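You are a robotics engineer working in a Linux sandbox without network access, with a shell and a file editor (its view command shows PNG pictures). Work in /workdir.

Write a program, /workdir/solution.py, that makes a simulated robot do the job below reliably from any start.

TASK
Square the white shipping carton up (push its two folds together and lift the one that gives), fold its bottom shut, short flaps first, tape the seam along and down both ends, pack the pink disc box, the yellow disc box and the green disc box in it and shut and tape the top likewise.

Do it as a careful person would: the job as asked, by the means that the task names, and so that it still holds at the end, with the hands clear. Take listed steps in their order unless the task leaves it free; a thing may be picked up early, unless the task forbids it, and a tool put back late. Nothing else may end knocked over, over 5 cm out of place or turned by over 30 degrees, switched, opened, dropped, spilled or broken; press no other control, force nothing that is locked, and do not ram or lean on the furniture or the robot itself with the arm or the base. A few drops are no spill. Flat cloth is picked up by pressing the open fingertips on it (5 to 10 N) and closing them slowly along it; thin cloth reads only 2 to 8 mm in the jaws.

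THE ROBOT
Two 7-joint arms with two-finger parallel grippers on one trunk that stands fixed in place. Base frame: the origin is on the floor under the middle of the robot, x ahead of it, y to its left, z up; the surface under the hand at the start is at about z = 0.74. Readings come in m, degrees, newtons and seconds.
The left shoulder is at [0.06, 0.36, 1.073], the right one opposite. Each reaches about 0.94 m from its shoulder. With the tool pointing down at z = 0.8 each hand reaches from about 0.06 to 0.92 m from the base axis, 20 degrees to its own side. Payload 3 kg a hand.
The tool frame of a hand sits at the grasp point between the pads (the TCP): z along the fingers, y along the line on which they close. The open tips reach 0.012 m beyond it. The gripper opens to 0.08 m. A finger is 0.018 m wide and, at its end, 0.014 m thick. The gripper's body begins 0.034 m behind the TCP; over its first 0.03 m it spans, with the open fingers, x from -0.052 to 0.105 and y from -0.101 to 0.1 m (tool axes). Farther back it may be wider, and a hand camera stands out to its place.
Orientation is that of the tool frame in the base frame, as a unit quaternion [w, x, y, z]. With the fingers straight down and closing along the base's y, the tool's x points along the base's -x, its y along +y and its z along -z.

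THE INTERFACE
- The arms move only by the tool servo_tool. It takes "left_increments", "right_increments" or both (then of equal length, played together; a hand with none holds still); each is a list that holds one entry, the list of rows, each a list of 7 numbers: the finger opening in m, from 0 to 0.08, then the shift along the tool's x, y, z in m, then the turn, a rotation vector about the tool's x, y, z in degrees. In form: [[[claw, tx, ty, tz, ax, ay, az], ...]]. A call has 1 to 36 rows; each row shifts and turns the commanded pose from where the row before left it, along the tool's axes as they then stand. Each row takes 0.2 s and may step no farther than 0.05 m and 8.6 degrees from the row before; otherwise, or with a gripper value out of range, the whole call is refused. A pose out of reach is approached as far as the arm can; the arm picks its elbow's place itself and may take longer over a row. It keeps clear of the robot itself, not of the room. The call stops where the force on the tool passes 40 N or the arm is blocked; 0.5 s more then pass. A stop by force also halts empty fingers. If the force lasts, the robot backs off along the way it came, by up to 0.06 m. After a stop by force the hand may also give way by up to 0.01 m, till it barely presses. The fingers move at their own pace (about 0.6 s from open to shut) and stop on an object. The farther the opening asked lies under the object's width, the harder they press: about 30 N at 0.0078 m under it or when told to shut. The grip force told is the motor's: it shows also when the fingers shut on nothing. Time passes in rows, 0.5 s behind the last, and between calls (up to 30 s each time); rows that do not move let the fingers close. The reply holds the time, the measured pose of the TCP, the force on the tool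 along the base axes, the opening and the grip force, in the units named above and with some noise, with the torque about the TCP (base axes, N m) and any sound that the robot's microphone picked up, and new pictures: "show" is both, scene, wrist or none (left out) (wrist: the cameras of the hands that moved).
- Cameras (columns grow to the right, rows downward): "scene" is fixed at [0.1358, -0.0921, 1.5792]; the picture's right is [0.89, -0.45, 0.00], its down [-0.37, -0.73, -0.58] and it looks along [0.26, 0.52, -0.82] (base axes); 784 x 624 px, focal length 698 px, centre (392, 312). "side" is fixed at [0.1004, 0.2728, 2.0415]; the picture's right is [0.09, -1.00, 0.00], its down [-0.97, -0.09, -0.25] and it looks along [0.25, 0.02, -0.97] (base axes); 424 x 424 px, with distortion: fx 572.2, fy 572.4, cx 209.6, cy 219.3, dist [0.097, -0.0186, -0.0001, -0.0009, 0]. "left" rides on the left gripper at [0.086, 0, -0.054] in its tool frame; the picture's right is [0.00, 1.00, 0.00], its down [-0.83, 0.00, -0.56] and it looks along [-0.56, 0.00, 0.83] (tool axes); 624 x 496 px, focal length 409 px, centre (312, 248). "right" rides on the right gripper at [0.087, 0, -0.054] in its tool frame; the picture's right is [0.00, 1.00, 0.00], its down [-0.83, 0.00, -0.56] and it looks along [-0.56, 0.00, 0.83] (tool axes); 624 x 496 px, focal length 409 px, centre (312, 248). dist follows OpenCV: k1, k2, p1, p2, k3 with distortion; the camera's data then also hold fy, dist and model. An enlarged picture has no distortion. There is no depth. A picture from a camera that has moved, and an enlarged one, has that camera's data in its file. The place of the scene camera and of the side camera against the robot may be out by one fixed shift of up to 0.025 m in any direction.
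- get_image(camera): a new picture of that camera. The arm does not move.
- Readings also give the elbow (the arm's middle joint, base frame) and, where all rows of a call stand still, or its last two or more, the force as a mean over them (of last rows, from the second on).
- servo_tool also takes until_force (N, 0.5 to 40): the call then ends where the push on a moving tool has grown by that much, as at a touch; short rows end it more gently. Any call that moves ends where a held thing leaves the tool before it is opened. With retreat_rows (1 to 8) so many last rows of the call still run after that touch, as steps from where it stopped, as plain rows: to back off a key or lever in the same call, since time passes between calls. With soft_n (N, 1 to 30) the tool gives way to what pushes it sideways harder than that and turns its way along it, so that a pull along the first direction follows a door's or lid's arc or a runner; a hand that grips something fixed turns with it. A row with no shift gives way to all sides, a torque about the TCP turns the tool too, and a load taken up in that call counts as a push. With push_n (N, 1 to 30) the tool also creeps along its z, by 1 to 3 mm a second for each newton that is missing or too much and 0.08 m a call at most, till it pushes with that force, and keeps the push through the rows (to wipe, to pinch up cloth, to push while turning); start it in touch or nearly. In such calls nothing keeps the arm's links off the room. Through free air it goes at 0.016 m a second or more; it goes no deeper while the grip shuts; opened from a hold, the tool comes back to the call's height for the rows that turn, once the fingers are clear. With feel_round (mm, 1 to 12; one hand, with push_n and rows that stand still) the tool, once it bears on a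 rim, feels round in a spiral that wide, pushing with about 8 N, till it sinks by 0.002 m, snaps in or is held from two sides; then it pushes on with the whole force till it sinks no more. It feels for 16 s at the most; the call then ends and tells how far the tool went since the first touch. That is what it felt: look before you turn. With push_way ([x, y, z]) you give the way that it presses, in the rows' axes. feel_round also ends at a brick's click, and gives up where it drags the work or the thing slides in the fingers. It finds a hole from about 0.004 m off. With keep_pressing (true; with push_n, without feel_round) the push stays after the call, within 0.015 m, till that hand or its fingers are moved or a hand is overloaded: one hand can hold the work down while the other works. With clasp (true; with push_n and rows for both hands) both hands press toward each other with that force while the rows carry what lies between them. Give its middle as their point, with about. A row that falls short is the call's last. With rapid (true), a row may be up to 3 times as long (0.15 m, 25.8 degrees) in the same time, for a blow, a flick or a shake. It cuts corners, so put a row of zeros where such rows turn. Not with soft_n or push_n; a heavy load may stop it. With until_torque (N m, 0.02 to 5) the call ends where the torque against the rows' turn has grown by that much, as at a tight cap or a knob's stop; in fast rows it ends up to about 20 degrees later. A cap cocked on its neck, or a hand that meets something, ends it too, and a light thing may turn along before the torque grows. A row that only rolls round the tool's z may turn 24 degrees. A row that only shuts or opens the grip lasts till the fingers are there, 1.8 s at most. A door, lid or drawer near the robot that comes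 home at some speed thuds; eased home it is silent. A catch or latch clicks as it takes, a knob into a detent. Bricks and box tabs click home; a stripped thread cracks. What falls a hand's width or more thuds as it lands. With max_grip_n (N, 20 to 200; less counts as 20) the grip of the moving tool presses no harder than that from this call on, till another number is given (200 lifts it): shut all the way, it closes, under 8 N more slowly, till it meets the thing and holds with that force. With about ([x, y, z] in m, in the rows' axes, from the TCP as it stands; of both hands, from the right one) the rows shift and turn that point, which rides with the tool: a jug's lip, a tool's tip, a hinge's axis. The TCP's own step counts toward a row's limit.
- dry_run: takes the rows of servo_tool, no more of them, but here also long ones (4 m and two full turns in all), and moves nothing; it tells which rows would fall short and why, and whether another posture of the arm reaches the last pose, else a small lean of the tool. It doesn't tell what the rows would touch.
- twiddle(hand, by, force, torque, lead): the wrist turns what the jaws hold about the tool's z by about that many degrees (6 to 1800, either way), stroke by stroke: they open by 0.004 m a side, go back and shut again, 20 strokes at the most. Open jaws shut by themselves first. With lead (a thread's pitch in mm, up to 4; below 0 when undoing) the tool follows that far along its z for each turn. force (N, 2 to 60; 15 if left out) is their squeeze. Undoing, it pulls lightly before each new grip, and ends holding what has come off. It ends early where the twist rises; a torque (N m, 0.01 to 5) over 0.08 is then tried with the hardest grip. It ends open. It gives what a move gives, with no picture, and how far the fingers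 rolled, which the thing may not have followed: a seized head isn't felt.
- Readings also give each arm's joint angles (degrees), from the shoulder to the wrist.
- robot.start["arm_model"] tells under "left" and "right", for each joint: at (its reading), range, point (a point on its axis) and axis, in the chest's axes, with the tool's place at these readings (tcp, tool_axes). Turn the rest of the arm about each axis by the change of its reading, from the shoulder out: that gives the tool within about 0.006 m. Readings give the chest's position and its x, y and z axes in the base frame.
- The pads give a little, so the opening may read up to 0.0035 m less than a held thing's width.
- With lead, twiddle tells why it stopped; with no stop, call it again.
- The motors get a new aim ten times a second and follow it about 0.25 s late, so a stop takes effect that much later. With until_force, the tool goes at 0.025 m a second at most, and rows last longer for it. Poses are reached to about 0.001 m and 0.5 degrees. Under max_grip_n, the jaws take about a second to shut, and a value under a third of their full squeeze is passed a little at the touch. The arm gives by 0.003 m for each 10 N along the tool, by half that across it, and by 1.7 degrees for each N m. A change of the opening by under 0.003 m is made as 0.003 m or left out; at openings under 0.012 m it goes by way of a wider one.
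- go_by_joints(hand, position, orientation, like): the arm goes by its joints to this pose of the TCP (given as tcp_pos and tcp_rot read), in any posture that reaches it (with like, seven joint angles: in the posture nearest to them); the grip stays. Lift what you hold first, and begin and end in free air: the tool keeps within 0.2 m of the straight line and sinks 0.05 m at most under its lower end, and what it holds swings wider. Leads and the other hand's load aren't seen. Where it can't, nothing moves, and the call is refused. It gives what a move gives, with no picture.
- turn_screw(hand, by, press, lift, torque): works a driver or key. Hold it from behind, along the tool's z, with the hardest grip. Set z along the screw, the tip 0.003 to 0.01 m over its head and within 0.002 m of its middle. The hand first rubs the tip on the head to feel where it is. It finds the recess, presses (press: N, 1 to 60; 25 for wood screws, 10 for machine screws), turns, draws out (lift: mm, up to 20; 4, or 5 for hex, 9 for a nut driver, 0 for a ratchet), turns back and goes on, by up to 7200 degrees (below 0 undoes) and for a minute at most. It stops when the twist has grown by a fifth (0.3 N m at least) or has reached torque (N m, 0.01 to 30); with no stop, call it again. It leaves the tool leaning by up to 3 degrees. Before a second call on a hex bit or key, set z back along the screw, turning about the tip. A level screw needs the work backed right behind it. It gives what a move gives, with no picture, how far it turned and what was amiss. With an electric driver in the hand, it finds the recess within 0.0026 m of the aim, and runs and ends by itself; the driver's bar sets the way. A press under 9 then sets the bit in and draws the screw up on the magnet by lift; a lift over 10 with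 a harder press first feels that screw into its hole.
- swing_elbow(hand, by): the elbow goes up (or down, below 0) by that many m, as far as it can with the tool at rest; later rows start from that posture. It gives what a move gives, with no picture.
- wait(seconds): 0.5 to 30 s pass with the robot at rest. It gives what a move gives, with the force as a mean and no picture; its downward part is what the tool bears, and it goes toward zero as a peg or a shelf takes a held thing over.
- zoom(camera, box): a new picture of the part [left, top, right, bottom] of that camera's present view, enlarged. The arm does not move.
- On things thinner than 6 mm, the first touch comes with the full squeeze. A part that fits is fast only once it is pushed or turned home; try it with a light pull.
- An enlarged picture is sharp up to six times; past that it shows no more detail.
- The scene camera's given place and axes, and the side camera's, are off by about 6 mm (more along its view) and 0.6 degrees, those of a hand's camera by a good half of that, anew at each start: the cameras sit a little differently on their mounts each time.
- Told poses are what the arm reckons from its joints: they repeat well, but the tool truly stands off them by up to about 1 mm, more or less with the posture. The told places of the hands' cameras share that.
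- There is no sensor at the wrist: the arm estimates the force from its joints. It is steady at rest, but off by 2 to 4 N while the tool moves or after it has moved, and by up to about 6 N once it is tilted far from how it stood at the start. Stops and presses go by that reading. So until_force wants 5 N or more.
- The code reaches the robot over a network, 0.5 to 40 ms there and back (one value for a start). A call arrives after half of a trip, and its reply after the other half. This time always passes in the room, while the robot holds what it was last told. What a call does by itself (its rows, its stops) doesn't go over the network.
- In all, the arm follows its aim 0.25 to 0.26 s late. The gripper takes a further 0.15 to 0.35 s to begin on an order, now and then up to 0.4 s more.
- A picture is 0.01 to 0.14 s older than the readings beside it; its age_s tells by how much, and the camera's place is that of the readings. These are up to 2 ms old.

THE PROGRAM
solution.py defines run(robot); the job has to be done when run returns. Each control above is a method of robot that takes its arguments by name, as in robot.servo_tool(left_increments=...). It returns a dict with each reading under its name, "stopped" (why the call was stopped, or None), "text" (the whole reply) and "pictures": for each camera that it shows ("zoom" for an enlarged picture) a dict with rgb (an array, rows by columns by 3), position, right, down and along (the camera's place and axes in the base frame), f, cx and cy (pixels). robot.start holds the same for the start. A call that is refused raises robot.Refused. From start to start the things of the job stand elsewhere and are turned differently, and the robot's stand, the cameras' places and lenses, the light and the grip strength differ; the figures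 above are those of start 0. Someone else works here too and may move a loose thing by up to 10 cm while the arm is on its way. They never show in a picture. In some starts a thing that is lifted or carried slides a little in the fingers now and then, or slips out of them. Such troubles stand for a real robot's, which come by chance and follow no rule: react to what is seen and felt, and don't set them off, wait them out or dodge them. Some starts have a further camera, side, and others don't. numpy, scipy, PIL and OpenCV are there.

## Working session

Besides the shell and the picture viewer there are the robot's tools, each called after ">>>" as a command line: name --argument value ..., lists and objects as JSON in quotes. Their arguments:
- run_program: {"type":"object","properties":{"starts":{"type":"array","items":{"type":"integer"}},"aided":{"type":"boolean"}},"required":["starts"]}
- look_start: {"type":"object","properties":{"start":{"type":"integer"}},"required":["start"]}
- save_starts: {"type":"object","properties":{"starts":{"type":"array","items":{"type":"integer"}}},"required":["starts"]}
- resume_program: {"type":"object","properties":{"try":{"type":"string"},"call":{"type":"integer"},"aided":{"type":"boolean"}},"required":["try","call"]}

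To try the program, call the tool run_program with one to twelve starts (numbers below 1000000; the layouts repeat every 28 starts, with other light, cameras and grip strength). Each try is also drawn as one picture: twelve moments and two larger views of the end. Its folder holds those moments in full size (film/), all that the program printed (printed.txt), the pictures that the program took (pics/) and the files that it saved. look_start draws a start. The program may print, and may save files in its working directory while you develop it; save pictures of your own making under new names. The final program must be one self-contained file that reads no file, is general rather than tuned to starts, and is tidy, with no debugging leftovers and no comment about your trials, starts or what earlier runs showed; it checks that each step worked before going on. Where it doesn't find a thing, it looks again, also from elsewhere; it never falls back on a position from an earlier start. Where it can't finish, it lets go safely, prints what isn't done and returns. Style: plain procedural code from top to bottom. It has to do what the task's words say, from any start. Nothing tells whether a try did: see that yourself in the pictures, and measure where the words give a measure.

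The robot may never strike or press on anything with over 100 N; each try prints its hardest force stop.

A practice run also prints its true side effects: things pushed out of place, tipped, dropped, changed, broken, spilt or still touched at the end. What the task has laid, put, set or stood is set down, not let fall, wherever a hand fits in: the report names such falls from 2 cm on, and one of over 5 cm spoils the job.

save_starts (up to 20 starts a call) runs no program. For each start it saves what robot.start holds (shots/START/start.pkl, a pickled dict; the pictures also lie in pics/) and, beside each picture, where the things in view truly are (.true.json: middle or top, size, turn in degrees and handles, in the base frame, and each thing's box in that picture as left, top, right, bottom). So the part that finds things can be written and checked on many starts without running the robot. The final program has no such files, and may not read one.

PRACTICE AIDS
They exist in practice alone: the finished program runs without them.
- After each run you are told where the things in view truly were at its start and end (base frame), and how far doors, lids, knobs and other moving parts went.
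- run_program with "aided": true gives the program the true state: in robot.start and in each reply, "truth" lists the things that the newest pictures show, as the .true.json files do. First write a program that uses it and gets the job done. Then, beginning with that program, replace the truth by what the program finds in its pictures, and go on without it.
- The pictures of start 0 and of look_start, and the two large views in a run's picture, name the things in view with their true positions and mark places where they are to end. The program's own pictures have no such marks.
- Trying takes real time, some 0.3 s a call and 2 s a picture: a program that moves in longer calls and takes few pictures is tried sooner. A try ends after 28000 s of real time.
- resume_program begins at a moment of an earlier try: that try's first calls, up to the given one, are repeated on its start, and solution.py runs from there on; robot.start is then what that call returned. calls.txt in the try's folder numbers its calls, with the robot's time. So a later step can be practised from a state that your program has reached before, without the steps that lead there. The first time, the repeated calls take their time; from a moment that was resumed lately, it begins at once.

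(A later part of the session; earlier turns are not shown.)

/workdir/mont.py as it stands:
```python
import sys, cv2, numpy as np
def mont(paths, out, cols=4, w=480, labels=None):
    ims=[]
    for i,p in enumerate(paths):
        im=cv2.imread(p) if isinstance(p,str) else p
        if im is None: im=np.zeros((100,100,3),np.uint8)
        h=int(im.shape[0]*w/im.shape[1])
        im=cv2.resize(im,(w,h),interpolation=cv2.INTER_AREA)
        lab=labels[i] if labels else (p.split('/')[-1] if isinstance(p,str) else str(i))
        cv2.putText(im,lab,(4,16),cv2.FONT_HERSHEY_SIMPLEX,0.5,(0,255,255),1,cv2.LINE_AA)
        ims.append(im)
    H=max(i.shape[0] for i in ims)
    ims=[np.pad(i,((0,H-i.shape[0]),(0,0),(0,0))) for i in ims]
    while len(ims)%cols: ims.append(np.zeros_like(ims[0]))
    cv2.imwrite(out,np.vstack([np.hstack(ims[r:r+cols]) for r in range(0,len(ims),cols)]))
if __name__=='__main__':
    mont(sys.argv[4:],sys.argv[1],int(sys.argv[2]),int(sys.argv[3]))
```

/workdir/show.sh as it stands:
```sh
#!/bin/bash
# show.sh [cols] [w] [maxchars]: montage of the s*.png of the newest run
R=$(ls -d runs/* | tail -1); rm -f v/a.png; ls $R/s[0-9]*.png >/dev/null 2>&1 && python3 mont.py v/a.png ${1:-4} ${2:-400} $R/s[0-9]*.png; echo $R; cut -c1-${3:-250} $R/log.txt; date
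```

```bash
cd /workdir; ./show.sh 3 520; tail -3 $(ls -d runs/* | tail -1)/calls.txt
```

```text
runs/039_start22
0.1000 0.0085 36 F 2,-2,4 g 22.1 ['rip'] L -1,-1,11
0.1080 0.0080 40 F 0,-2,-5 g 21.8 [] L -1,-2,11
0.1160 0.0060 45 F 0,-2,-5 g 21.8 [] L -1,-1,11
0.1240 0.0030 50 F 1,-2,-5 g 21.8 [] L -1,-2,11
0.1240 -0.0080 56 F 0,-2,-5 g 21.8 [] L 0,-2,11
0.1180 -0.0080 56 F 0,-2,-6 g 21.8 [] L 0,-2,11
0.1150 -0.0080 56 F -3,-2,-5 g 21.8 [] L 0,-2,10
0.1130 -0.0080 56 F -4,-2,-5 g 21.8 ['rip'] L 2,-2,10
0.1110 -0.0080 56 F -4,-2,-5 g 22.1 [] L 3,-2,10
0.1110 -0.0180 56 F -4,-2,-5 g 22.1 ['rip'] L 3,-2,10
0.1110 -0.0280 56 F -2,-2,-5 g 22.1 [] L 2,-2,10
0.1110 -0.0380 56 F -3,-1,-4 g 22.1 ['rip'] L 2,-2,10
0.1110 -0.0480 56 F -3,-1,-5 g 22.1 [] L 2,-2,10
0.1110 -0.0580 56 F -4,-2,-6 g 22.1 [] L 3,-2,10
[near] t=346.9 | R p=321,103,977 e=0,3,-1 F=-4,-2,-6 g=22.1 q=2,3,49,150,142,59,-40
0.1120 -0.0580 50 F -2,-2,-6 g 22.1 [] L 2,-2,10
0.1120 -0.0580 44 F -2,-2,-6 g 22.1 [] L 2,-2,10
0.1120 -0.0580 40 F -3,-4,-6 g 22.1 ['snap'] L 3,-2,10
0.1400 -0.0500 40 F 0,-2,-5 g 22.1 [] L 2,-2,10
   <cut> fbf=90 lbf=90 bbf=90 rbf=90 rw=90 | C 555,192,860 yaw -176 tilt 90
   <res> rbf=90 fbf=90 bbf=90 rw=90 lbf=90 ftf=2 | C 554,192,860 yaw -175 tilt 90
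   <res> fbf=90 lbf=90 bbf=90 rbf=90 rw=90 ftf=2 | C 554,192,860 yaw -175 tilt 90
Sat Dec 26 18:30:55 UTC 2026
154 370.2 s servo_tool
155 371.0 s servo_tool
156 371.0 s get_image
```

View /workdir/v/a.png

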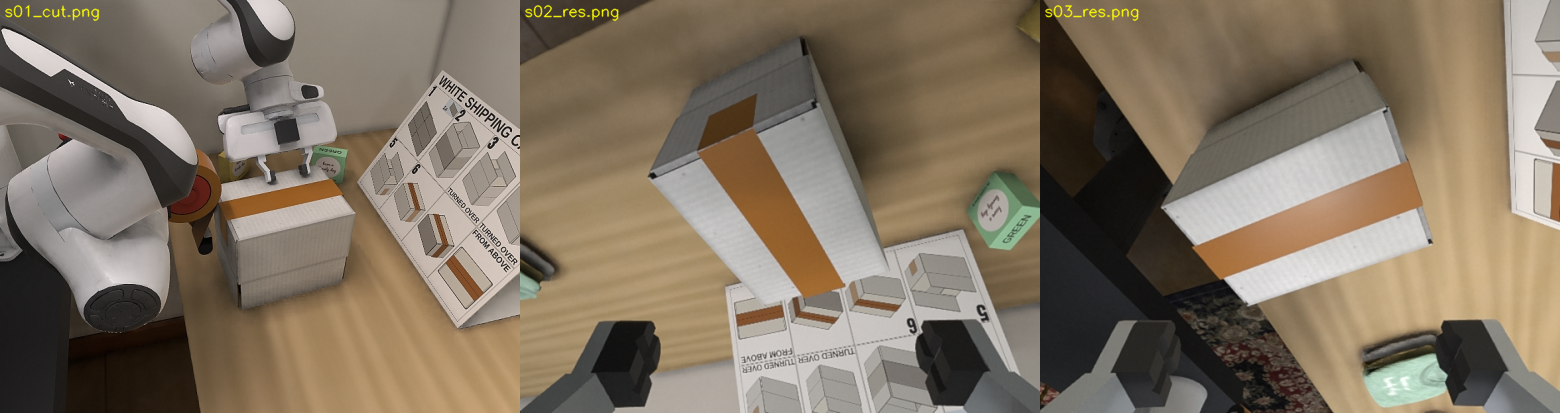

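```bash
cd /workdir; ls; cat src/core.py
```

```text
__pycache__
geo.py
kin.py
lay.py
mk.sh
mont.py
off.py
old
ortho.py
pics
runs
shots
show.sh
solution.py
src
start0
t1.py
t2.py
v
import re

import cv2
import numpy as np
from scipy.optimize import least_squares
from scipy.spatial.transform import Rotation

X, Y, Z = np.eye(3)
HANDS = ('left', 'right')
SIDE = {'left': 1, 'right': -1}
TABLE = 0.74
TIP = np.array([0, 0, 0.012])
EYE = np.array([0.0865, 0, -0.054])
S = {}


class Snag(Exception):
    """A step did not work out."""


# ---------------------------------------------------------------- geometry

def sin(degrees):
    return np.sin(np.radians(degrees))


def cos(degrees):
    return np.cos(np.radians(degrees))


def unit(v):
    return np.array(v, float) / np.linalg.norm(v)


def rot(axis, degrees):
    return Rotation.from_rotvec(unit(axis) * np.radians(degrees)).as_matrix()


def heading(degrees):
    return np.array([cos(degrees), sin(degrees), 0])


def azimuth(v):
    return np.degrees(np.arctan2(v[1], v[0]))


def wrap(degrees, period=360):
    return (degrees + period / 2) % period - period / 2


def turn_between(R0, R1):
    return Rotation.from_matrix(R0.T @ R1).as_rotvec(degrees=True)


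def frame(z, x):
    """Axes with this z, and x as near to the given one as can be."""
    z = unit(z)
    x = unit(x - z * (x @ z))
    return np.column_stack([x, np.cross(z, x), z])


def leaning(way, degrees):
    """The direction that leans from straight down toward a level way."""
    return way * sin(degrees) - Z * cos(degrees)


def tip_at(point, R, opening, tip=TIP):
    """The hand pose that puts a point of the fingers (tool axes) at a place."""
    return point - R @ np.array(tip), R, opening


def raised(pose, by):
    return (pose[0] + by * Z,) + tuple(pose[1:])


def between(start, path, step, turn):
    """The poses at even steps from start through each pose of the path, as a list per leg."""
    legs = []
    for end in path:
        by = turn_between(start[1], end[1])
        count = int(np.ceil(max(np.linalg.norm(end[0] - start[0]) / step, np.linalg.norm(by) / turn, 1e-6) - 1e-9))
        legs.append((start, end, by, max(count, 1)))
        start = end
    return legs


def along(leg, share):
    start, end, by, _ = leg
    return start[0] + (end[0] - start[0]) * share, start[1] @ Rotation.from_rotvec(by * share, degrees=True).as_matrix()


# ---------------------------------------------------------------- moving the hands

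def measured(hand):
    w, x, y, z = S['reply'][hand + '_tcp_rot']
    return np.array(S['reply'][hand + '_tcp_pos']), Rotation.from_quat([x, y, z, w]).as_matrix()


def force(hand):
    return np.array(S['reply'][hand + '_ft_force'])


def jaws(hand):
    return S['reply'][hand + '_gripper_width']


def joints(hand):
    return np.array(S['reply'][hand + '_joint angles'], float)


def take_reply(reply):
    S['reply'] = reply
    for line in re.findall(r'heard: (.*)', reply['text']):
        S['heard'] += re.findall(r'[a-z]+', line)
    return reply


def sync(hand):
    S[hand] = measured(hand) + (S[hand][2],)


def servo(left=None, right=None, step=0.04, turn=8, hold=0, **options):
    """Leads the hands through their poses (place, axes, opening), leg by leg together. Tells why it stopped."""
    paths = {h: p if isinstance(p, list) else [p] for h, p in zip(HANDS, (left, right)) if p is not None}
    count = max(len(p) for p in paths.values())
    legs = {h: between(S[h], p + p[-1:] * (count - len(p)), step, turn) for h, p in paths.items()}
    poses = {h: [S[h]] for h in paths}
    for k in range(count):
        rows = max(legs[h][k][3] for h in paths)
        for h in paths:
            poses[h] += [along(legs[h][k], (i + 1) / rows) + (legs[h][k][1][2],) for i in range(rows)]
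    for h in paths:
        poses[h] += poses[h][-1:] * hold
    for first in range(0, len(poses[h]) - 1, 36):
        rows = {}
        for h in paths:
            part = poses[h][first:first + 37]
            rows[h + '_increments'] = [[[float(v) for v in (b[2], *(a[1].T @ (b[0] - a[0])), *turn_between(a[1], b[1]))]
                                        for a, b in zip(part, part[1:])]]
            S[h] = part[-1]
        reply = take_reply(S['robot'].servo_tool(**rows, **options))
        trace(paths)
        if reply['stopped'] or 'commanded pose' in reply['text'] or 'push_n' in options:
            for h in paths:
                sync(h)
        if reply['stopped']:
            return reply['stopped']
    return None


def work(left=None, right=None, **options):
    """A move that may touch things, and must get to its end."""
    stopped = servo(left, right, **options)
    if stopped:
        raise Snag('a move was stopped: ' + stopped)


def move(left=None, right=None, **options):
    """A move through free air; what it misses its end by is made good."""
    work(left, right, **options)
    for hand, path in zip(HANDS, (left, right)):
        for attempt in range(3):
            aim, (place, axes) = S[hand], measured(hand)
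            if path is None or np.linalg.norm(aim[0] - place) < 0.002 and np.linalg.norm(turn_between(aim[1], axes)) < 0.8:
                break
            if attempt == 2:
                if np.linalg.norm(aim[0] - place) > 0.01:
                    sync(hand)
                    raise Snag('the %s hand does not reach its place' % hand)
            else:
                sync(hand)
                work(**{hand: aim}, step=0.02, turn=4, hold=1)


def shifted(hand, by):
    return (S[hand][0] + by,) + S[hand][1:]


def set_jaws(hand, opening):
    work(**{hand: S[hand][:2] + (opening,)}, hold=3)
    return jaws(hand)


def pause(seconds):
    take_reply(S['robot'].wait(seconds=seconds))


# ---------------------------------------------------------------- choosing the arms' postures

BALL_RADII = np.array([.075, .075, .065, .065, .065, .065, .05, .05, .05, .06, .055, .055, .055, .038, .038, .038, .028, .02])
HAND_BALLS = 13
TOOL_BALLS = np.array([[0, 0, -.245], [0, 0, -.2], [0, 0, -.15], [0, -.068, -.07], [0, 0, -.07], [0, .068, -.07],
                       [.093, 0, -.068], [0, 0, -.005]])


def arm_chain(hand, Q):
    """Tool places, tool axes, joint points and joint axes for a batch of joint readings."""
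    model = S['arms'][hand]
    R, t, points, axes = np.tile(np.eye(3), (len(Q), 1, 1)), np.tile(S['chest'], (len(Q), 1)), [], []
    for i in range(7):
        axis, point = unit(model['axis'][i]), np.array(model['point'][i])
        points.append(R @ point + t)
        axes.append(R @ axis)
        Ri = Rotation.from_rotvec((Q[:, i:i + 1] - model['at'][i]) * axis, degrees=True).as_matrix()
        t, R = t + np.einsum('nij,nj->ni', R, point - Ri @ point), R @ Ri
    return R @ np.array(model['tcp']) + t, R @ np.array(model['tool_axes']).T, np.stack(points, 1), np.stack(axes, 1)


def arm_balls(hand, Q):
    """The middles of the balls that cover the arm, from the upper arm to the fingers."""
    p, R, points, axes = arm_chain(hand, Q)
    shoulder, upper, elbow, wrist = (points[:, i] for i in (1, 2, 3, 4))
    balls = [(shoulder + upper) / 2, upper, elbow + 0.05 * axes[:, 3], elbow - 0.05 * axes[:, 3]]
    forearm = SIDE[hand] * axes[:, 4]
    balls += [wrist + back * forearm for back in (0.3, 0.2)]
    balls += [wrist + back * forearm - 0.085 * axes[:, 5] for back in (0.13, 0.06, 0)] + [wrist]
    return np.concatenate([np.stack(balls, 1), p[:, None] + TOOL_BALLS @ R.transpose(0, 2, 1)], 1)


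def arm_solve(hand, Q, place, axes, rounds):
    """Moves each posture to the pose by the least joint motion, as the servo does."""
    for left in range(rounds, -1, -1):
        p, R, points, joint_axes = arm_chain(hand, Q)
        miss = np.hstack([place - p, 0.3 * Rotation.from_matrix(axes @ R.transpose(0, 2, 1)).as_rotvec()])
        if not left:
            return Q, np.linalg.norm(miss, axis=1)
        J = np.concatenate([np.cross(joint_axes, p[:, None] - points), 0.3 * joint_axes], 2)
        dq = (J @ np.linalg.solve(J.transpose(0, 2, 1) @ J + 1e-4 * np.eye(6), miss[..., None]))[..., 0]
        Q = Q + np.degrees(dq / np.maximum(1, np.abs(dq).max(1, keepdims=True) / 0.4))


def shortfall(room, wanted):
    return np.clip(1 - room / wanted, 0, None) ** 2


def posture_cost(hand, Q, other):
    """Grows near the joints' ends, the room's wall, the things on the table and the other arm's balls."""
    low, high = np.array(S['arms'][hand]['range']).T
    low[3] = 25
    margin = np.minimum(Q - low, high - Q)
    cost = shortfall(margin, 25).sum(1) + 20 * (margin.min(1) < 2) + 0.5 * (Q[:, 2] / 90) ** 2
    balls = arm_balls(hand, Q)
    normal, distance = S['wall']
    cost += 6 * shortfall((distance - balls @ normal - BALL_RADII).min(1), 0.05)
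    cost += 3 * shortfall((balls[..., 2] - BALL_RADII)[:, :HAND_BALLS].min(1) - TABLE - 0.08, 0.05)
    cost += 0.3 * shortfall(balls[:, 2:4, 2].mean(1) - 1.0, 0.3)
    gaps = np.linalg.norm(balls[:, :, None] - other, axis=3) - BALL_RADII[:, None] - BALL_RADII
    gaps[..., HAND_BALLS:, HAND_BALLS:] = 1
    return cost + 4 * shortfall(gaps.min((1, 2)), 0.06)


def follow(hand, Q, path, other):
    """The worst cost of each posture as the servo leads it along the path, and the postures at the path's poses.
    The other arm's balls are given for each pose, or once if it stands still."""
    other = np.broadcast_to(other, (len(path),) + other.shape[1:])
    worst, track = posture_cost(hand, Q, other[0]), [Q]
    for k, leg in enumerate(between(path[0], path[1:], 0.04, 10)):
        for i in range(leg[3]):
            share, before = (i + 1) / leg[3], Q
            Q, miss = arm_solve(hand, Q, *along(leg, share), 3)
            jump = np.clip(np.abs(Q - before).max(1) / 22 - 1, 0, None)
            cost = posture_cost(hand, Q, other[k] * (1 - share) + other[k + 1] * share)
            worst = np.maximum(worst, cost + 1000 * miss * (miss > 0.001) + 3 * jump)
        track.append(Q)
    return worst, np.stack(track, 1)


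def postures(hand, pose):
    """A spread of the postures that reach a pose."""
    low, high = np.array(S['arms'][hand]['range']).T
    spread = (-60, -30, 0, 30, 60)
    Q = np.array([joints(hand)] + [[a, 25, b, 120, c, 55, 0] for a in spread for b in spread for c in (-110, -40, 40, 110)])
    twist = Rotation.from_matrix(arm_chain(hand, Q)[1].transpose(0, 2, 1) @ pose[1]).as_quat()
    Q[:, 6] -= SIDE[hand] * np.degrees(2 * np.arctan2(twist[:, 2], twist[:, 3]))
    Q, miss = arm_solve(hand, Q, pose[0], pose[1], 20)
    Q = wrap(Q - (low + high) / 2) + (low + high) / 2
    Q = Q[(miss < 0.001) & (Q > low).all(1) & (Q < high).all(1)]
    return Q[np.unique(np.round(Q / 8), axis=0, return_index=True)[1]]


def other_arm(hand):
    other = HANDS[hand == 'left']
    return arm_balls(other, joints(other)[None])


def plan(hand, path, other):
    """The ways to get over the path's first pose, the best first: (rank, postures along the path, whether by the joints)."""
    path = [above(path[0])] + path
    now, standing, Q = joints(hand)[None], other_arm(hand), postures(hand, path[0])
    at_rest = posture_cost(hand, now, standing[0])[0]
    way, track = follow(hand, now, [S[hand], path[0]], standing)
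    start, ways = measured(hand)[0], np.zeros(len(Q))
    for share in np.linspace(0.1, 0.9, 7) if len(Q) else ():
        midway = now + (Q - now) * share
        place = arm_chain(hand, midway)[0]
        stray = np.linalg.norm(place - start - (path[0][0] - start) * share, axis=1)
        sunk = min(start[2], path[0][0][2]) - place[:, 2]
        ways = np.maximum(ways, posture_cost(hand, midway, standing[0]) + 2 * (stray > 0.18) + 2 * (sunk > 0.045))
    effort = np.append(0.25 + 0.07 * (np.abs(Q - now)[:, :6].sum(1) / 90) ** 2, 0)
    cost, tracks = follow(hand, np.vstack([Q, track[:, -1]]), path, other)
    rank = cost + effort + 0.7 * np.clip(np.append(ways, way) - np.maximum(cost, at_rest), 0, None)
    return [(rank[k], tracks[k], k < len(Q)) for k in np.argsort(rank) if rank[k] < 15]


def clear_height(axes):
    """How high the tool must be, turned this way, for the whole hand to pass over all that stands on the table."""
    return S['tallest'] + 0.07 - ((TOOL_BALLS @ axes.T)[:, 2] - BALL_RADII[-len(TOOL_BALLS):]).min()


def above(pose):
    return raised(pose, max(0, clear_height(pose[1]) - pose[0][2]))


def rise(*hands):
    low = {h: above(S[h]) for h in hands if above(S[h])[0][2] > S[h][0][2] + 0.005}
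    if low:
        work(**low)


def travel(hand, pose, ways):
    """Takes the first of these ways that the robot will go. Gives the postures planned from there on."""
    x, y, z, w = Rotation.from_matrix(pose[1]).as_quat()
    for rank, track, by_joints in ways[:6]:
        if by_joints:
            try:
                reply = take_reply(S['robot'].go_by_joints(hand=hand, position=pose[0].tolist(), like=track[0].tolist(),
                                                           orientation=[float(v) for v in (w, x, y, z)]))
            except S['robot'].Refused:
                continue
            sync(hand)
            if reply['stopped']:
                raise Snag('a move was stopped: ' + reply['stopped'])
        move(**{hand: pose})
        trace_plan(hand, rank, by_joints, track)
        return track
    raise Snag('the %s arm has no posture for the next move' % hand)


def reach(hand, path):
    """Takes the hand over the path's first pose, in a posture that suits the whole path."""
    rise(hand)
    travel(hand, above(path[0]), plan(hand, path, other_arm(hand)))


def reach_both(*choices):
    """Likewise for both hands and two paths that are gone in step. Of several such pairs it takes the easiest, and tells which."""
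    rise(*HANDS)
    found = []
    for k, (left, right) in enumerate(choices):
        for way in plan('left', left, other_arm('left'))[:4]:
            found += [(way[0] + second[0], k, way) for second in plan('right', right, arm_balls('left', way[1]))[:1]]
    if not found:
        raise Snag('the arms have no postures for the next move')
    found.sort(key=lambda entry: entry[0])
    best = found[0][1]
    left, right = choices[best]
    track = travel('left', above(left[0]), [way for _, k, way in found if k == best])
    travel('right', above(right[0]), plan('right', right, arm_balls('left', track)))
    return best


def looking(target, way, slope, distance):
    """The hand pose whose camera sees the target along a level way, so many degrees downward."""
    axes = frame(leaning(way, 56 - slope), -way)
    return target - distance * leaning(way, 90 - slope) - axes @ EYE, axes, 0.08


def park(*hands):
    """Each hand goes to its own side, from where it looks at the work."""
    rise(*hands)
    for hand in hands:
        way = rot(Z, -55 * SIDE[hand]) @ S['ahead']
        reach(hand, [looking(S['place'] + 0.14 * Z, way, 54, 0.46)])


def begin(robot):
    S.update(robot=robot, heard=[], arms=robot.start['arm_model'], chest=np.array(robot.start['chest position']))
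    S.update(wall=(Y, 0.54), tallest=1.01, ahead=X, place=np.array([0.55, 0.12, TABLE]))
    take_reply(robot.start)
    for hand in HANDS:
        S[hand] = measured(hand) + (min(jaws(hand), 0.08),)
```

```bash
cd /workdir; cat src/job.py; cat src/dev.py; cat src/truth.py; cat src/x1.py; cat mk.sh show.sh
```

```text
# ---------------------------------------------------------------- squaring the carton up and turning it over

LENGTH, WIDTH, FLAP = 0.1015, 0.0715, 0.07


def smooth(keys, steps):
    """The rows of keys, with so many put between them that no column changes by more than its step."""
    keys, rows = np.array(keys, float), []
    for a, b in zip(keys, keys[1:]):
        count = max(1, int(np.ceil((np.abs(b - a) / steps).max())))
        rows += [a + (b - a) * (i + 1) / count for i in range(count)]
    return [keys[0]] + rows


def fold_poses(apex, across, opened, lean, squeeze, shift):
    """Both hands on the folds, the sleeve opened and its front wall leaning by so many degrees on the edge that stays down."""
    apex = apex - shift * across
    left = apex - (0.2 * cos(lean) - squeeze / 2) * across + (0.2 * sin(lean) + 0.004) * Z
    right = apex + (0.14 * cos(opened - lean) - squeeze / 2) * across + (0.14 * sin(opened - lean) + 0.003) * Z
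    return (tip_at(left, frame(leaning(across, max(0, opened - lean - 22)), across), 0.04, (0.009, 0, 0.0085)),
            tip_at(right, frame(leaning(-across, max(0, lean - 48)), across), 0.04, (-0.009, 0, 0.005)))


def square_up(middle, across):
    """Pushes the folds together and lifts them, well past square, as the card springs back. Leaves it on a short wall."""
    apex, steps = middle + 0.03 * across, (4, 3, 0.0033, 0.01)
    up = smooth([(2, 0, -0.02, 0), (2, 0, 0.02, 0), (6, 0, 0.026, 0), (12, 0, 0.022, 0), (20, 0, 0.016, 0), (45, 25, 0.01, 0),
                 (90, 53, 0.004, 0.02), (128, 68, 0.003, 0.04)], steps)
    down = smooth([(128, 68, 0.003, 0.04), (105, 72, 0.002, 0.1), (85, 72, 0, 0.12), (72, 70, -0.004, 0.12)], steps)
    (left_up, right_up), (left_down, right_down) = (zip(*(fold_poses(apex, across, *key) for key in keys)) for keys in (up, down))
    wide = [raised(pose, 0.012) for pose in fold_poses(apex, across, 2, 0, -0.024, 0)]
    reach_both(([wide[0], *left_up[::5]], [wide[1], *right_up[::5]]))
    move(*wide, step=0.02)
    work(left_up[0], right_up[0], step=0.004)
    work(list(left_up), list(right_up), hold=2)
    pause(30)
    pause(15)
    work(list(left_down), list(right_down))
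    work(shifted('left', 0.03 * Z - 0.03 * across), shifted('right', 0.03 * Z + 0.02 * across), step=0.006)
    park('right', 'left')


def stand_up(middle, mouth, skew, place, ahead, reach_down):
    """Pinches a long flap of the lying carton and stands the carton up at the place, with this end on top."""
    right = np.cross(Z, mouth)
    up = rot(-mouth, -skew) @ Z
    lying = np.column_stack([mouth, np.cross(up, mouth), up])
    pinch = middle + 0.0715 * right + 0.062 * up + (0.05 + FLAP - 0.018) * mouth
    grip = frame(-mouth * cos(25) - up * sin(25), up)
    standing = np.column_stack([Z, np.cross(ahead, Z), ahead])
    turn = turn_between(lying, standing)

    def carried(share, height):
        R = lying @ Rotation.from_rotvec(turn * share, degrees=True).as_matrix() @ lying.T
        centre = middle + (place - middle) * share
        centre[2] = TABLE + height
        return centre + R @ (pinch - middle), R @ grip, 0.0

    path = [carried(0, 0.135)] + [carried(s, h) for s, h in ((0.2, 0.17), (0.4, 0.18), (0.6, 0.18), (0.8, 0.17), (1, 0.15))]
    path.append(carried(1, reach_down))
    before = pinch + 0.05 * mouth, grip, 0.06
    reach('right', [before, (pinch, grip, 0.06)] + path)
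    move(right=before)
    work(right=(pinch, grip, 0.06), step=0.01)
    set_jaws('right', 0.0)
    work(right=path, step=0.008, turn=4, hold=2)
    set_jaws('right', 0.04)
    work(right=shifted('right', 0.05 * Z), step=0.01)
    park('right')


# ---------------------------------------------------------------- folding the flaps

def short_flap_pose(rim, inward, angle):
    """Shut fingers behind a short flap that is folded so far. The hand is turned so that its camera misses the long flap."""
    aside = np.cross(inward, Z)
    axes = rot(aside, 15 + 15 * np.clip(angle / 90, 0, 1)) @ frame(-Z, aside * cos(24) - inward * sin(24))
    flap, behind = sin(angle) * inward + cos(angle) * Z, sin(angle) * Z - cos(angle) * inward
    return tip_at(rim - LENGTH * inward - 0.0035 * Z + 0.05 * flap + 0.016 * behind + 0.01 * aside, axes, 0.0, (0, 0, 0.003))


def fold_short_flaps(rim, ahead):
    """Folds both at once, so that the carton stays where it is, and holds them past level till the creases have set."""
    far, near = ([short_flap_pose(rim, inward, angle) for angle in range(-20, 106, 5)] for inward in (-ahead, ahead))
    left, right = (near, far) if reach_both((far[::5], near[::5]), (near[::5], far[::5])) else (far, near)
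    move(left[0], right[0], step=0.02)
    work(left, right)
    note('shorts','left','right'); snap('shorts','side')
    pause(20)
    work(left[:8:-1], right[:8:-1])
    park('right', 'left')


LONG_FLAP_WAY = [(-0.03, 0.069), (0.002, 0.069), (0.014, 0.061), (0.026, 0.05), (0.038, 0.035), (0.046, 0.022), (0.048, 0.0085)]


def long_flap_pose(rim, inward, reach_in, height):
    return tip_at(rim + (reach_in - WIDTH) * inward + height * Z, frame(leaning(inward, 45), -inward), 0.08)


def fold_long_flaps(rim, ahead):
    """The left hand keeps the short flaps down till the right long flap lies on them, and then folds the left one."""
    left = np.cross(Z, ahead)
    keeping = tip_at(rim + 0.038 * left - 0.006 * Z, frame(-Z, left), 0.08)
    lefts, rights = ([long_flap_pose(rim, inward, *at) for at in LONG_FLAP_WAY] for inward in (-left, left))
    crossing = [raised(keeping, 0.1), raised(lefts[0], 0.04)]
    reach_both(([keeping] * 2 + crossing + lefts[::6], rights[:1] + rights[-1:] * 5))
    move(raised(keeping, 0.056), rights[0], step=0.02)
    work(left=keeping, step=0.006, hold=2)
    note('keep','left'); snap('keep','side')
    work(right=rights, step=0.005)
    note('A','left','right'); snap('A','side')
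    work(left=crossing + lefts[:1], step=0.02)
    work(left=lefts, step=0.005)
    work(raised(lefts[-1], -0.0035), raised(rights[-1], -0.0035), hold=2)
    note('B','left','right'); snap('B','side')
    pause(20)
    work(lefts[::-1], rights[::-1], step=0.01)
    park('right', 'left')


# ---------------------------------------------------------------- taping

ROLLER = np.array([0.141, -0.0505, 0.0])
GRIP = np.array([-0.035, -0.0185, 0.002]), frame(leaning(X, 12), -X)


def hand_on_gun(middle, axes, opening=0.0):
    return middle + axes @ GRIP[0], axes @ GRIP[1], opening


def rolling(rim, travel, way, height, lean):
    """The hand pose that puts the roller's axle so far along the seam and over it, with the gun leaning on by so many degrees."""
    side = np.cross(Z, travel)
    axes = rot(side, lean) @ np.column_stack([-Z, -travel, side])
    return hand_on_gun(rim + way * travel + height * Z - axes @ ROLLER, axes)


def holding_path(top, ahead):
    """The left hand presses astride the seam at its near end, and later, out of the gun's way, beside the tape."""
    left = np.cross(Z, ahead)
    near = tip_at(top - 0.075 * ahead - 0.004 * Z, frame(-Z, -ahead), 0.045)
    side = tip_at(top + 0.03 * ahead + 0.052 * left - 0.004 * Z, frame(leaning(-left, 40), left), 0.05, (0.009, 0, 0.012))
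    return [near, raised(near, 0.06), (near[0] + 0.08 * Z + 0.17 * left + 0.02 * ahead, near[1], 0.05),
            (side[0] + 0.08 * Z + 0.08 * left,) + side[1:], raised(side, 0.02), side]


import pickle, time, builtins
_LOG = open('log.txt', 'w')
def print(*a):
    _LOG.write(' '.join(str(x) for x in a) + '\n'); _LOG.flush()
def I(v): return ','.join('%d' % round(x) for x in v)
KNOWN = ('time_s', 'left_', 'right_', 'chest', 'left joints allow', 'right joints allow', 'stops so far', 'hardest press', 'force stops')
def trace(hands):
    r = S['reply']; S['calls'] = S.get('calls', 0) + 1
    for l in r['text'].split('\n'):
        if l and not l.startswith(KNOWN) and not (l.startswith('heard') and S.get('quiet')): print('     !! t=%.1f' % r['time_s'], l[:130])
def trace_plan(hand, rank, byj, track):
    off = np.abs(track[0] - joints(hand)).max()
    if S.get('plans', 1) and (rank > 1.5 or off > 10 or S.get('plans') == 2 and rank > 0.6): print('   reach', hand, 'rank %.1f' % rank, 'J' if byj else 's', I(track[0]), '->', I(track[-1]), '| now ' + I(joints(hand)) if off > 10 else '')
def note(tag, *hands, q=False):
    r = S['reply']; s = '[%s] t=%.1f' % (tag, r['time_s'])
    for h in hands:
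        s += ' | %s p=%s e=%s F=%s' % (h[0].upper(), I(measured(h)[0] * 1000), I((measured(h)[0] - S[h][0]) * 1000), I(force(h)))
        if S[h][2] < 0.005: s += ' g=%.1f' % (jaws(h) * 1000)
        if q: s += ' q=%s' % I(joints(h))
    print(s)
def save(name, pic):
    cv2.imwrite(name + '.png', pic['rgb'][:, :, ::-1]); pickle.dump(pic, open(name + '.pkl', 'wb'))
def truth(r):
    T = {}
    for t in r.get('truth') or []:
        n = t['name'].replace('white shipping carton', 'C').strip()
        if n == 'disc box': T.setdefault('boxes', []).append(t)
        else: T[n] = t
    return T
def brief(T):
    s = ''
    for k, t in T.items():
        if k != 'boxes' and 'now' in t and abs(t['now']) > 1.5 and k not in ('C back wall',) and not (k == 'C left wall' and 'C right wall' in T): s += ' %s=%.0f' % (''.join(w[0] for w in k.split()[1:]), t['now'])
    for k in S.get('watch', ('C',)):
        for t in (T.get(k, []) if k == 'boxes' else [T[k]] if k in T else []):
            s += ' | %s %s yaw %d tilt %s' % (k[:3], I(np.array(t.get('centre', t.get('top'))) * 1000), t.get('yaw'), t.get('tilt'))
    return s
def snap(tag='', cam='side', keep=True):
    r = S['robot'].get_image(camera=cam); T = truth(r); S['n'] = S.get('n', 0) + 1
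    if keep: save('s%02d_%s' % (S['n'], tag), r['pictures'][cam])
    print('   <%s>' % tag + brief(T))
    return T
def zoomP(cam, P, half, tag):
    c = S.setdefault('cams', {}).get(cam) or S['robot'].get_image(camera=cam)['pictures'][cam]; S['cams'][cam] = c
    d = np.array(P) - c['position']; u = c['cx'] + c['f'] * (d @ c['right']) / (d @ c['along']); v = c['cy'] + c['f'] * (d @ c['down']) / (d @ c['along'])
    r = S['robot'].zoom(camera=cam, box=[max(0, int(u - half)), max(0, int(v - half)), int(u + half), int(v + half)]); S['n'] = S.get('n', 0) + 1
    save('s%02d_%s' % (S['n'], tag), r['pictures']['zoom'])
def resume(robot, start=22):
    s0 = pickle.load(open('/workdir/shots/%d/start.pkl' % start, 'rb'))
    for k in ('arm_model', 'chest position'): robot.start.setdefault(k, s0[k])
    begin(robot)
    for h in HANDS:
        if robot.start[h + '_finger_force'] > 10: S[h] = S[h][:2] + (0.0,)


def grab(tag, cams=('left', 'right', 'scene')):
    T, pics = {}, {}
    for cam in cams:
        r = S['robot'].get_image(camera=cam); t = truth(r); pics[cam] = r['pictures'][cam]
        boxes = T.get('boxes', [])
        boxes += [b for b in t.get('boxes', []) if not any(np.allclose(b['centre'], c['centre'], atol=0.005) for c in boxes)]
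        T.update(t); T['boxes'] = boxes
    S['g'] = S.get('g', 0) + 1
    if not S.get('offline'):
        pickle.dump((pics, T), open('g%02d_%s.pkl' % (S['g'], tag), 'wb'))
        print('   <%s>' % tag + brief(T))
    return T


def see_standing(tag):
    """rim middle and seam direction"""
    T = grab(tag)
    if not T.get('C'): return S['place'] + 0.17 * Z, S['ahead']
    front = np.array(T['C']['centre'])
    back = np.array(T['C back wall']['centre']) if 'C back wall' in T else np.array([*(2 * np.array(T['C inside']['top']) - front)[:2], front[2]])
    ahead = heading(T['C']['yaw'])
    for n in ('C front bottom flap', 'C front top flap'):
        if n in T: ahead = unit(np.array(T[n]['axis']) * [1, 1, 0])
    return (front + back) / 2 + 0.05 * Z, ahead * np.sign(ahead @ S['ahead'])


def see_gun():
    T = grab('gun', ('right',)).get('red tape gun') or dict(centre=[0.589, -0.186, 0.769], yaw=10)
    return np.array(T['centre']), rot(Z, T['yaw'])
def run(robot):
    resume(robot); S['plans']=2; S['watch']=('C',); S['quiet']=1
    ahead=heading(4.2); top=np.array([0.5595,0.1195,0.9115]); t=-ahead
    h=holding_path(top,ahead); S['left']=h[5]
    S['right']=rolling(top,t,0.08,0.0079,34.8)
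    def seg(a,z,k,**o):
        S['heard']=[]; work(right=rolling(top,t,a,z,k),step=0.004,turn=3,hold=3,**o)
        print('%.4f %.4f %d'%(a,z,k),'F',I(force('right')),'g %.1f'%(jaws('right')*1000),S['heard'],'L',I(force('left')))
    for key in ((0.1,0.0085,36),(0.108,0.008,40),(0.116,0.006,45),(0.124,0.003,50),(0.124,-0.008,56),(0.118,-0.008,56),(0.115,-0.008,56),(0.113,-0.008,56),(0.111,-0.008,56)): seg(*key)
    for z in (-0.018,-0.028,-0.038,-0.048,-0.058): seg(0.111,z,56)
    note('near','right',q=True)
    for k in (50,44,40,36,32,28,24,20):
        seg(0.112,-0.058,k)
        if 'snap' in S['heard']: break
    seg(0.14,-0.05,k); snap('cut','scene')
    work(right=[rolling(top,t,0.15,0.06,k),rolling(top-0.2*Y,t,0.15,0.06,k)],step=0.02)
    work(left=raised(h[5],0.05),step=0.01)
    for way,sl in ((rot(Z,-25)@ahead,50),(rot(Z,-115)@ahead,55)):
        p=looking(top-0.03*Z,way,sl,0.33); reach('left',[p]); move(left=p); snap('res','left')
#!/bin/bash
cat src/core.py src/dev.py "$@" > solution.py; python3 -m py_compile solution.py
#!/bin/bash
# show.sh [cols] [w] [maxchars]: montage of the s*.png of the newest run
R=$(ls -d runs/* | tail -1); rm -f v/a.png; ls $R/s[0-9]*.png >/dev/null 2>&1 && python3 mont.py v/a.png ${1:-4} ${2:-400} $R/s[0-9]*.png; echo $R; cut -c1-${3:-250} $R/log.txt; date
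```

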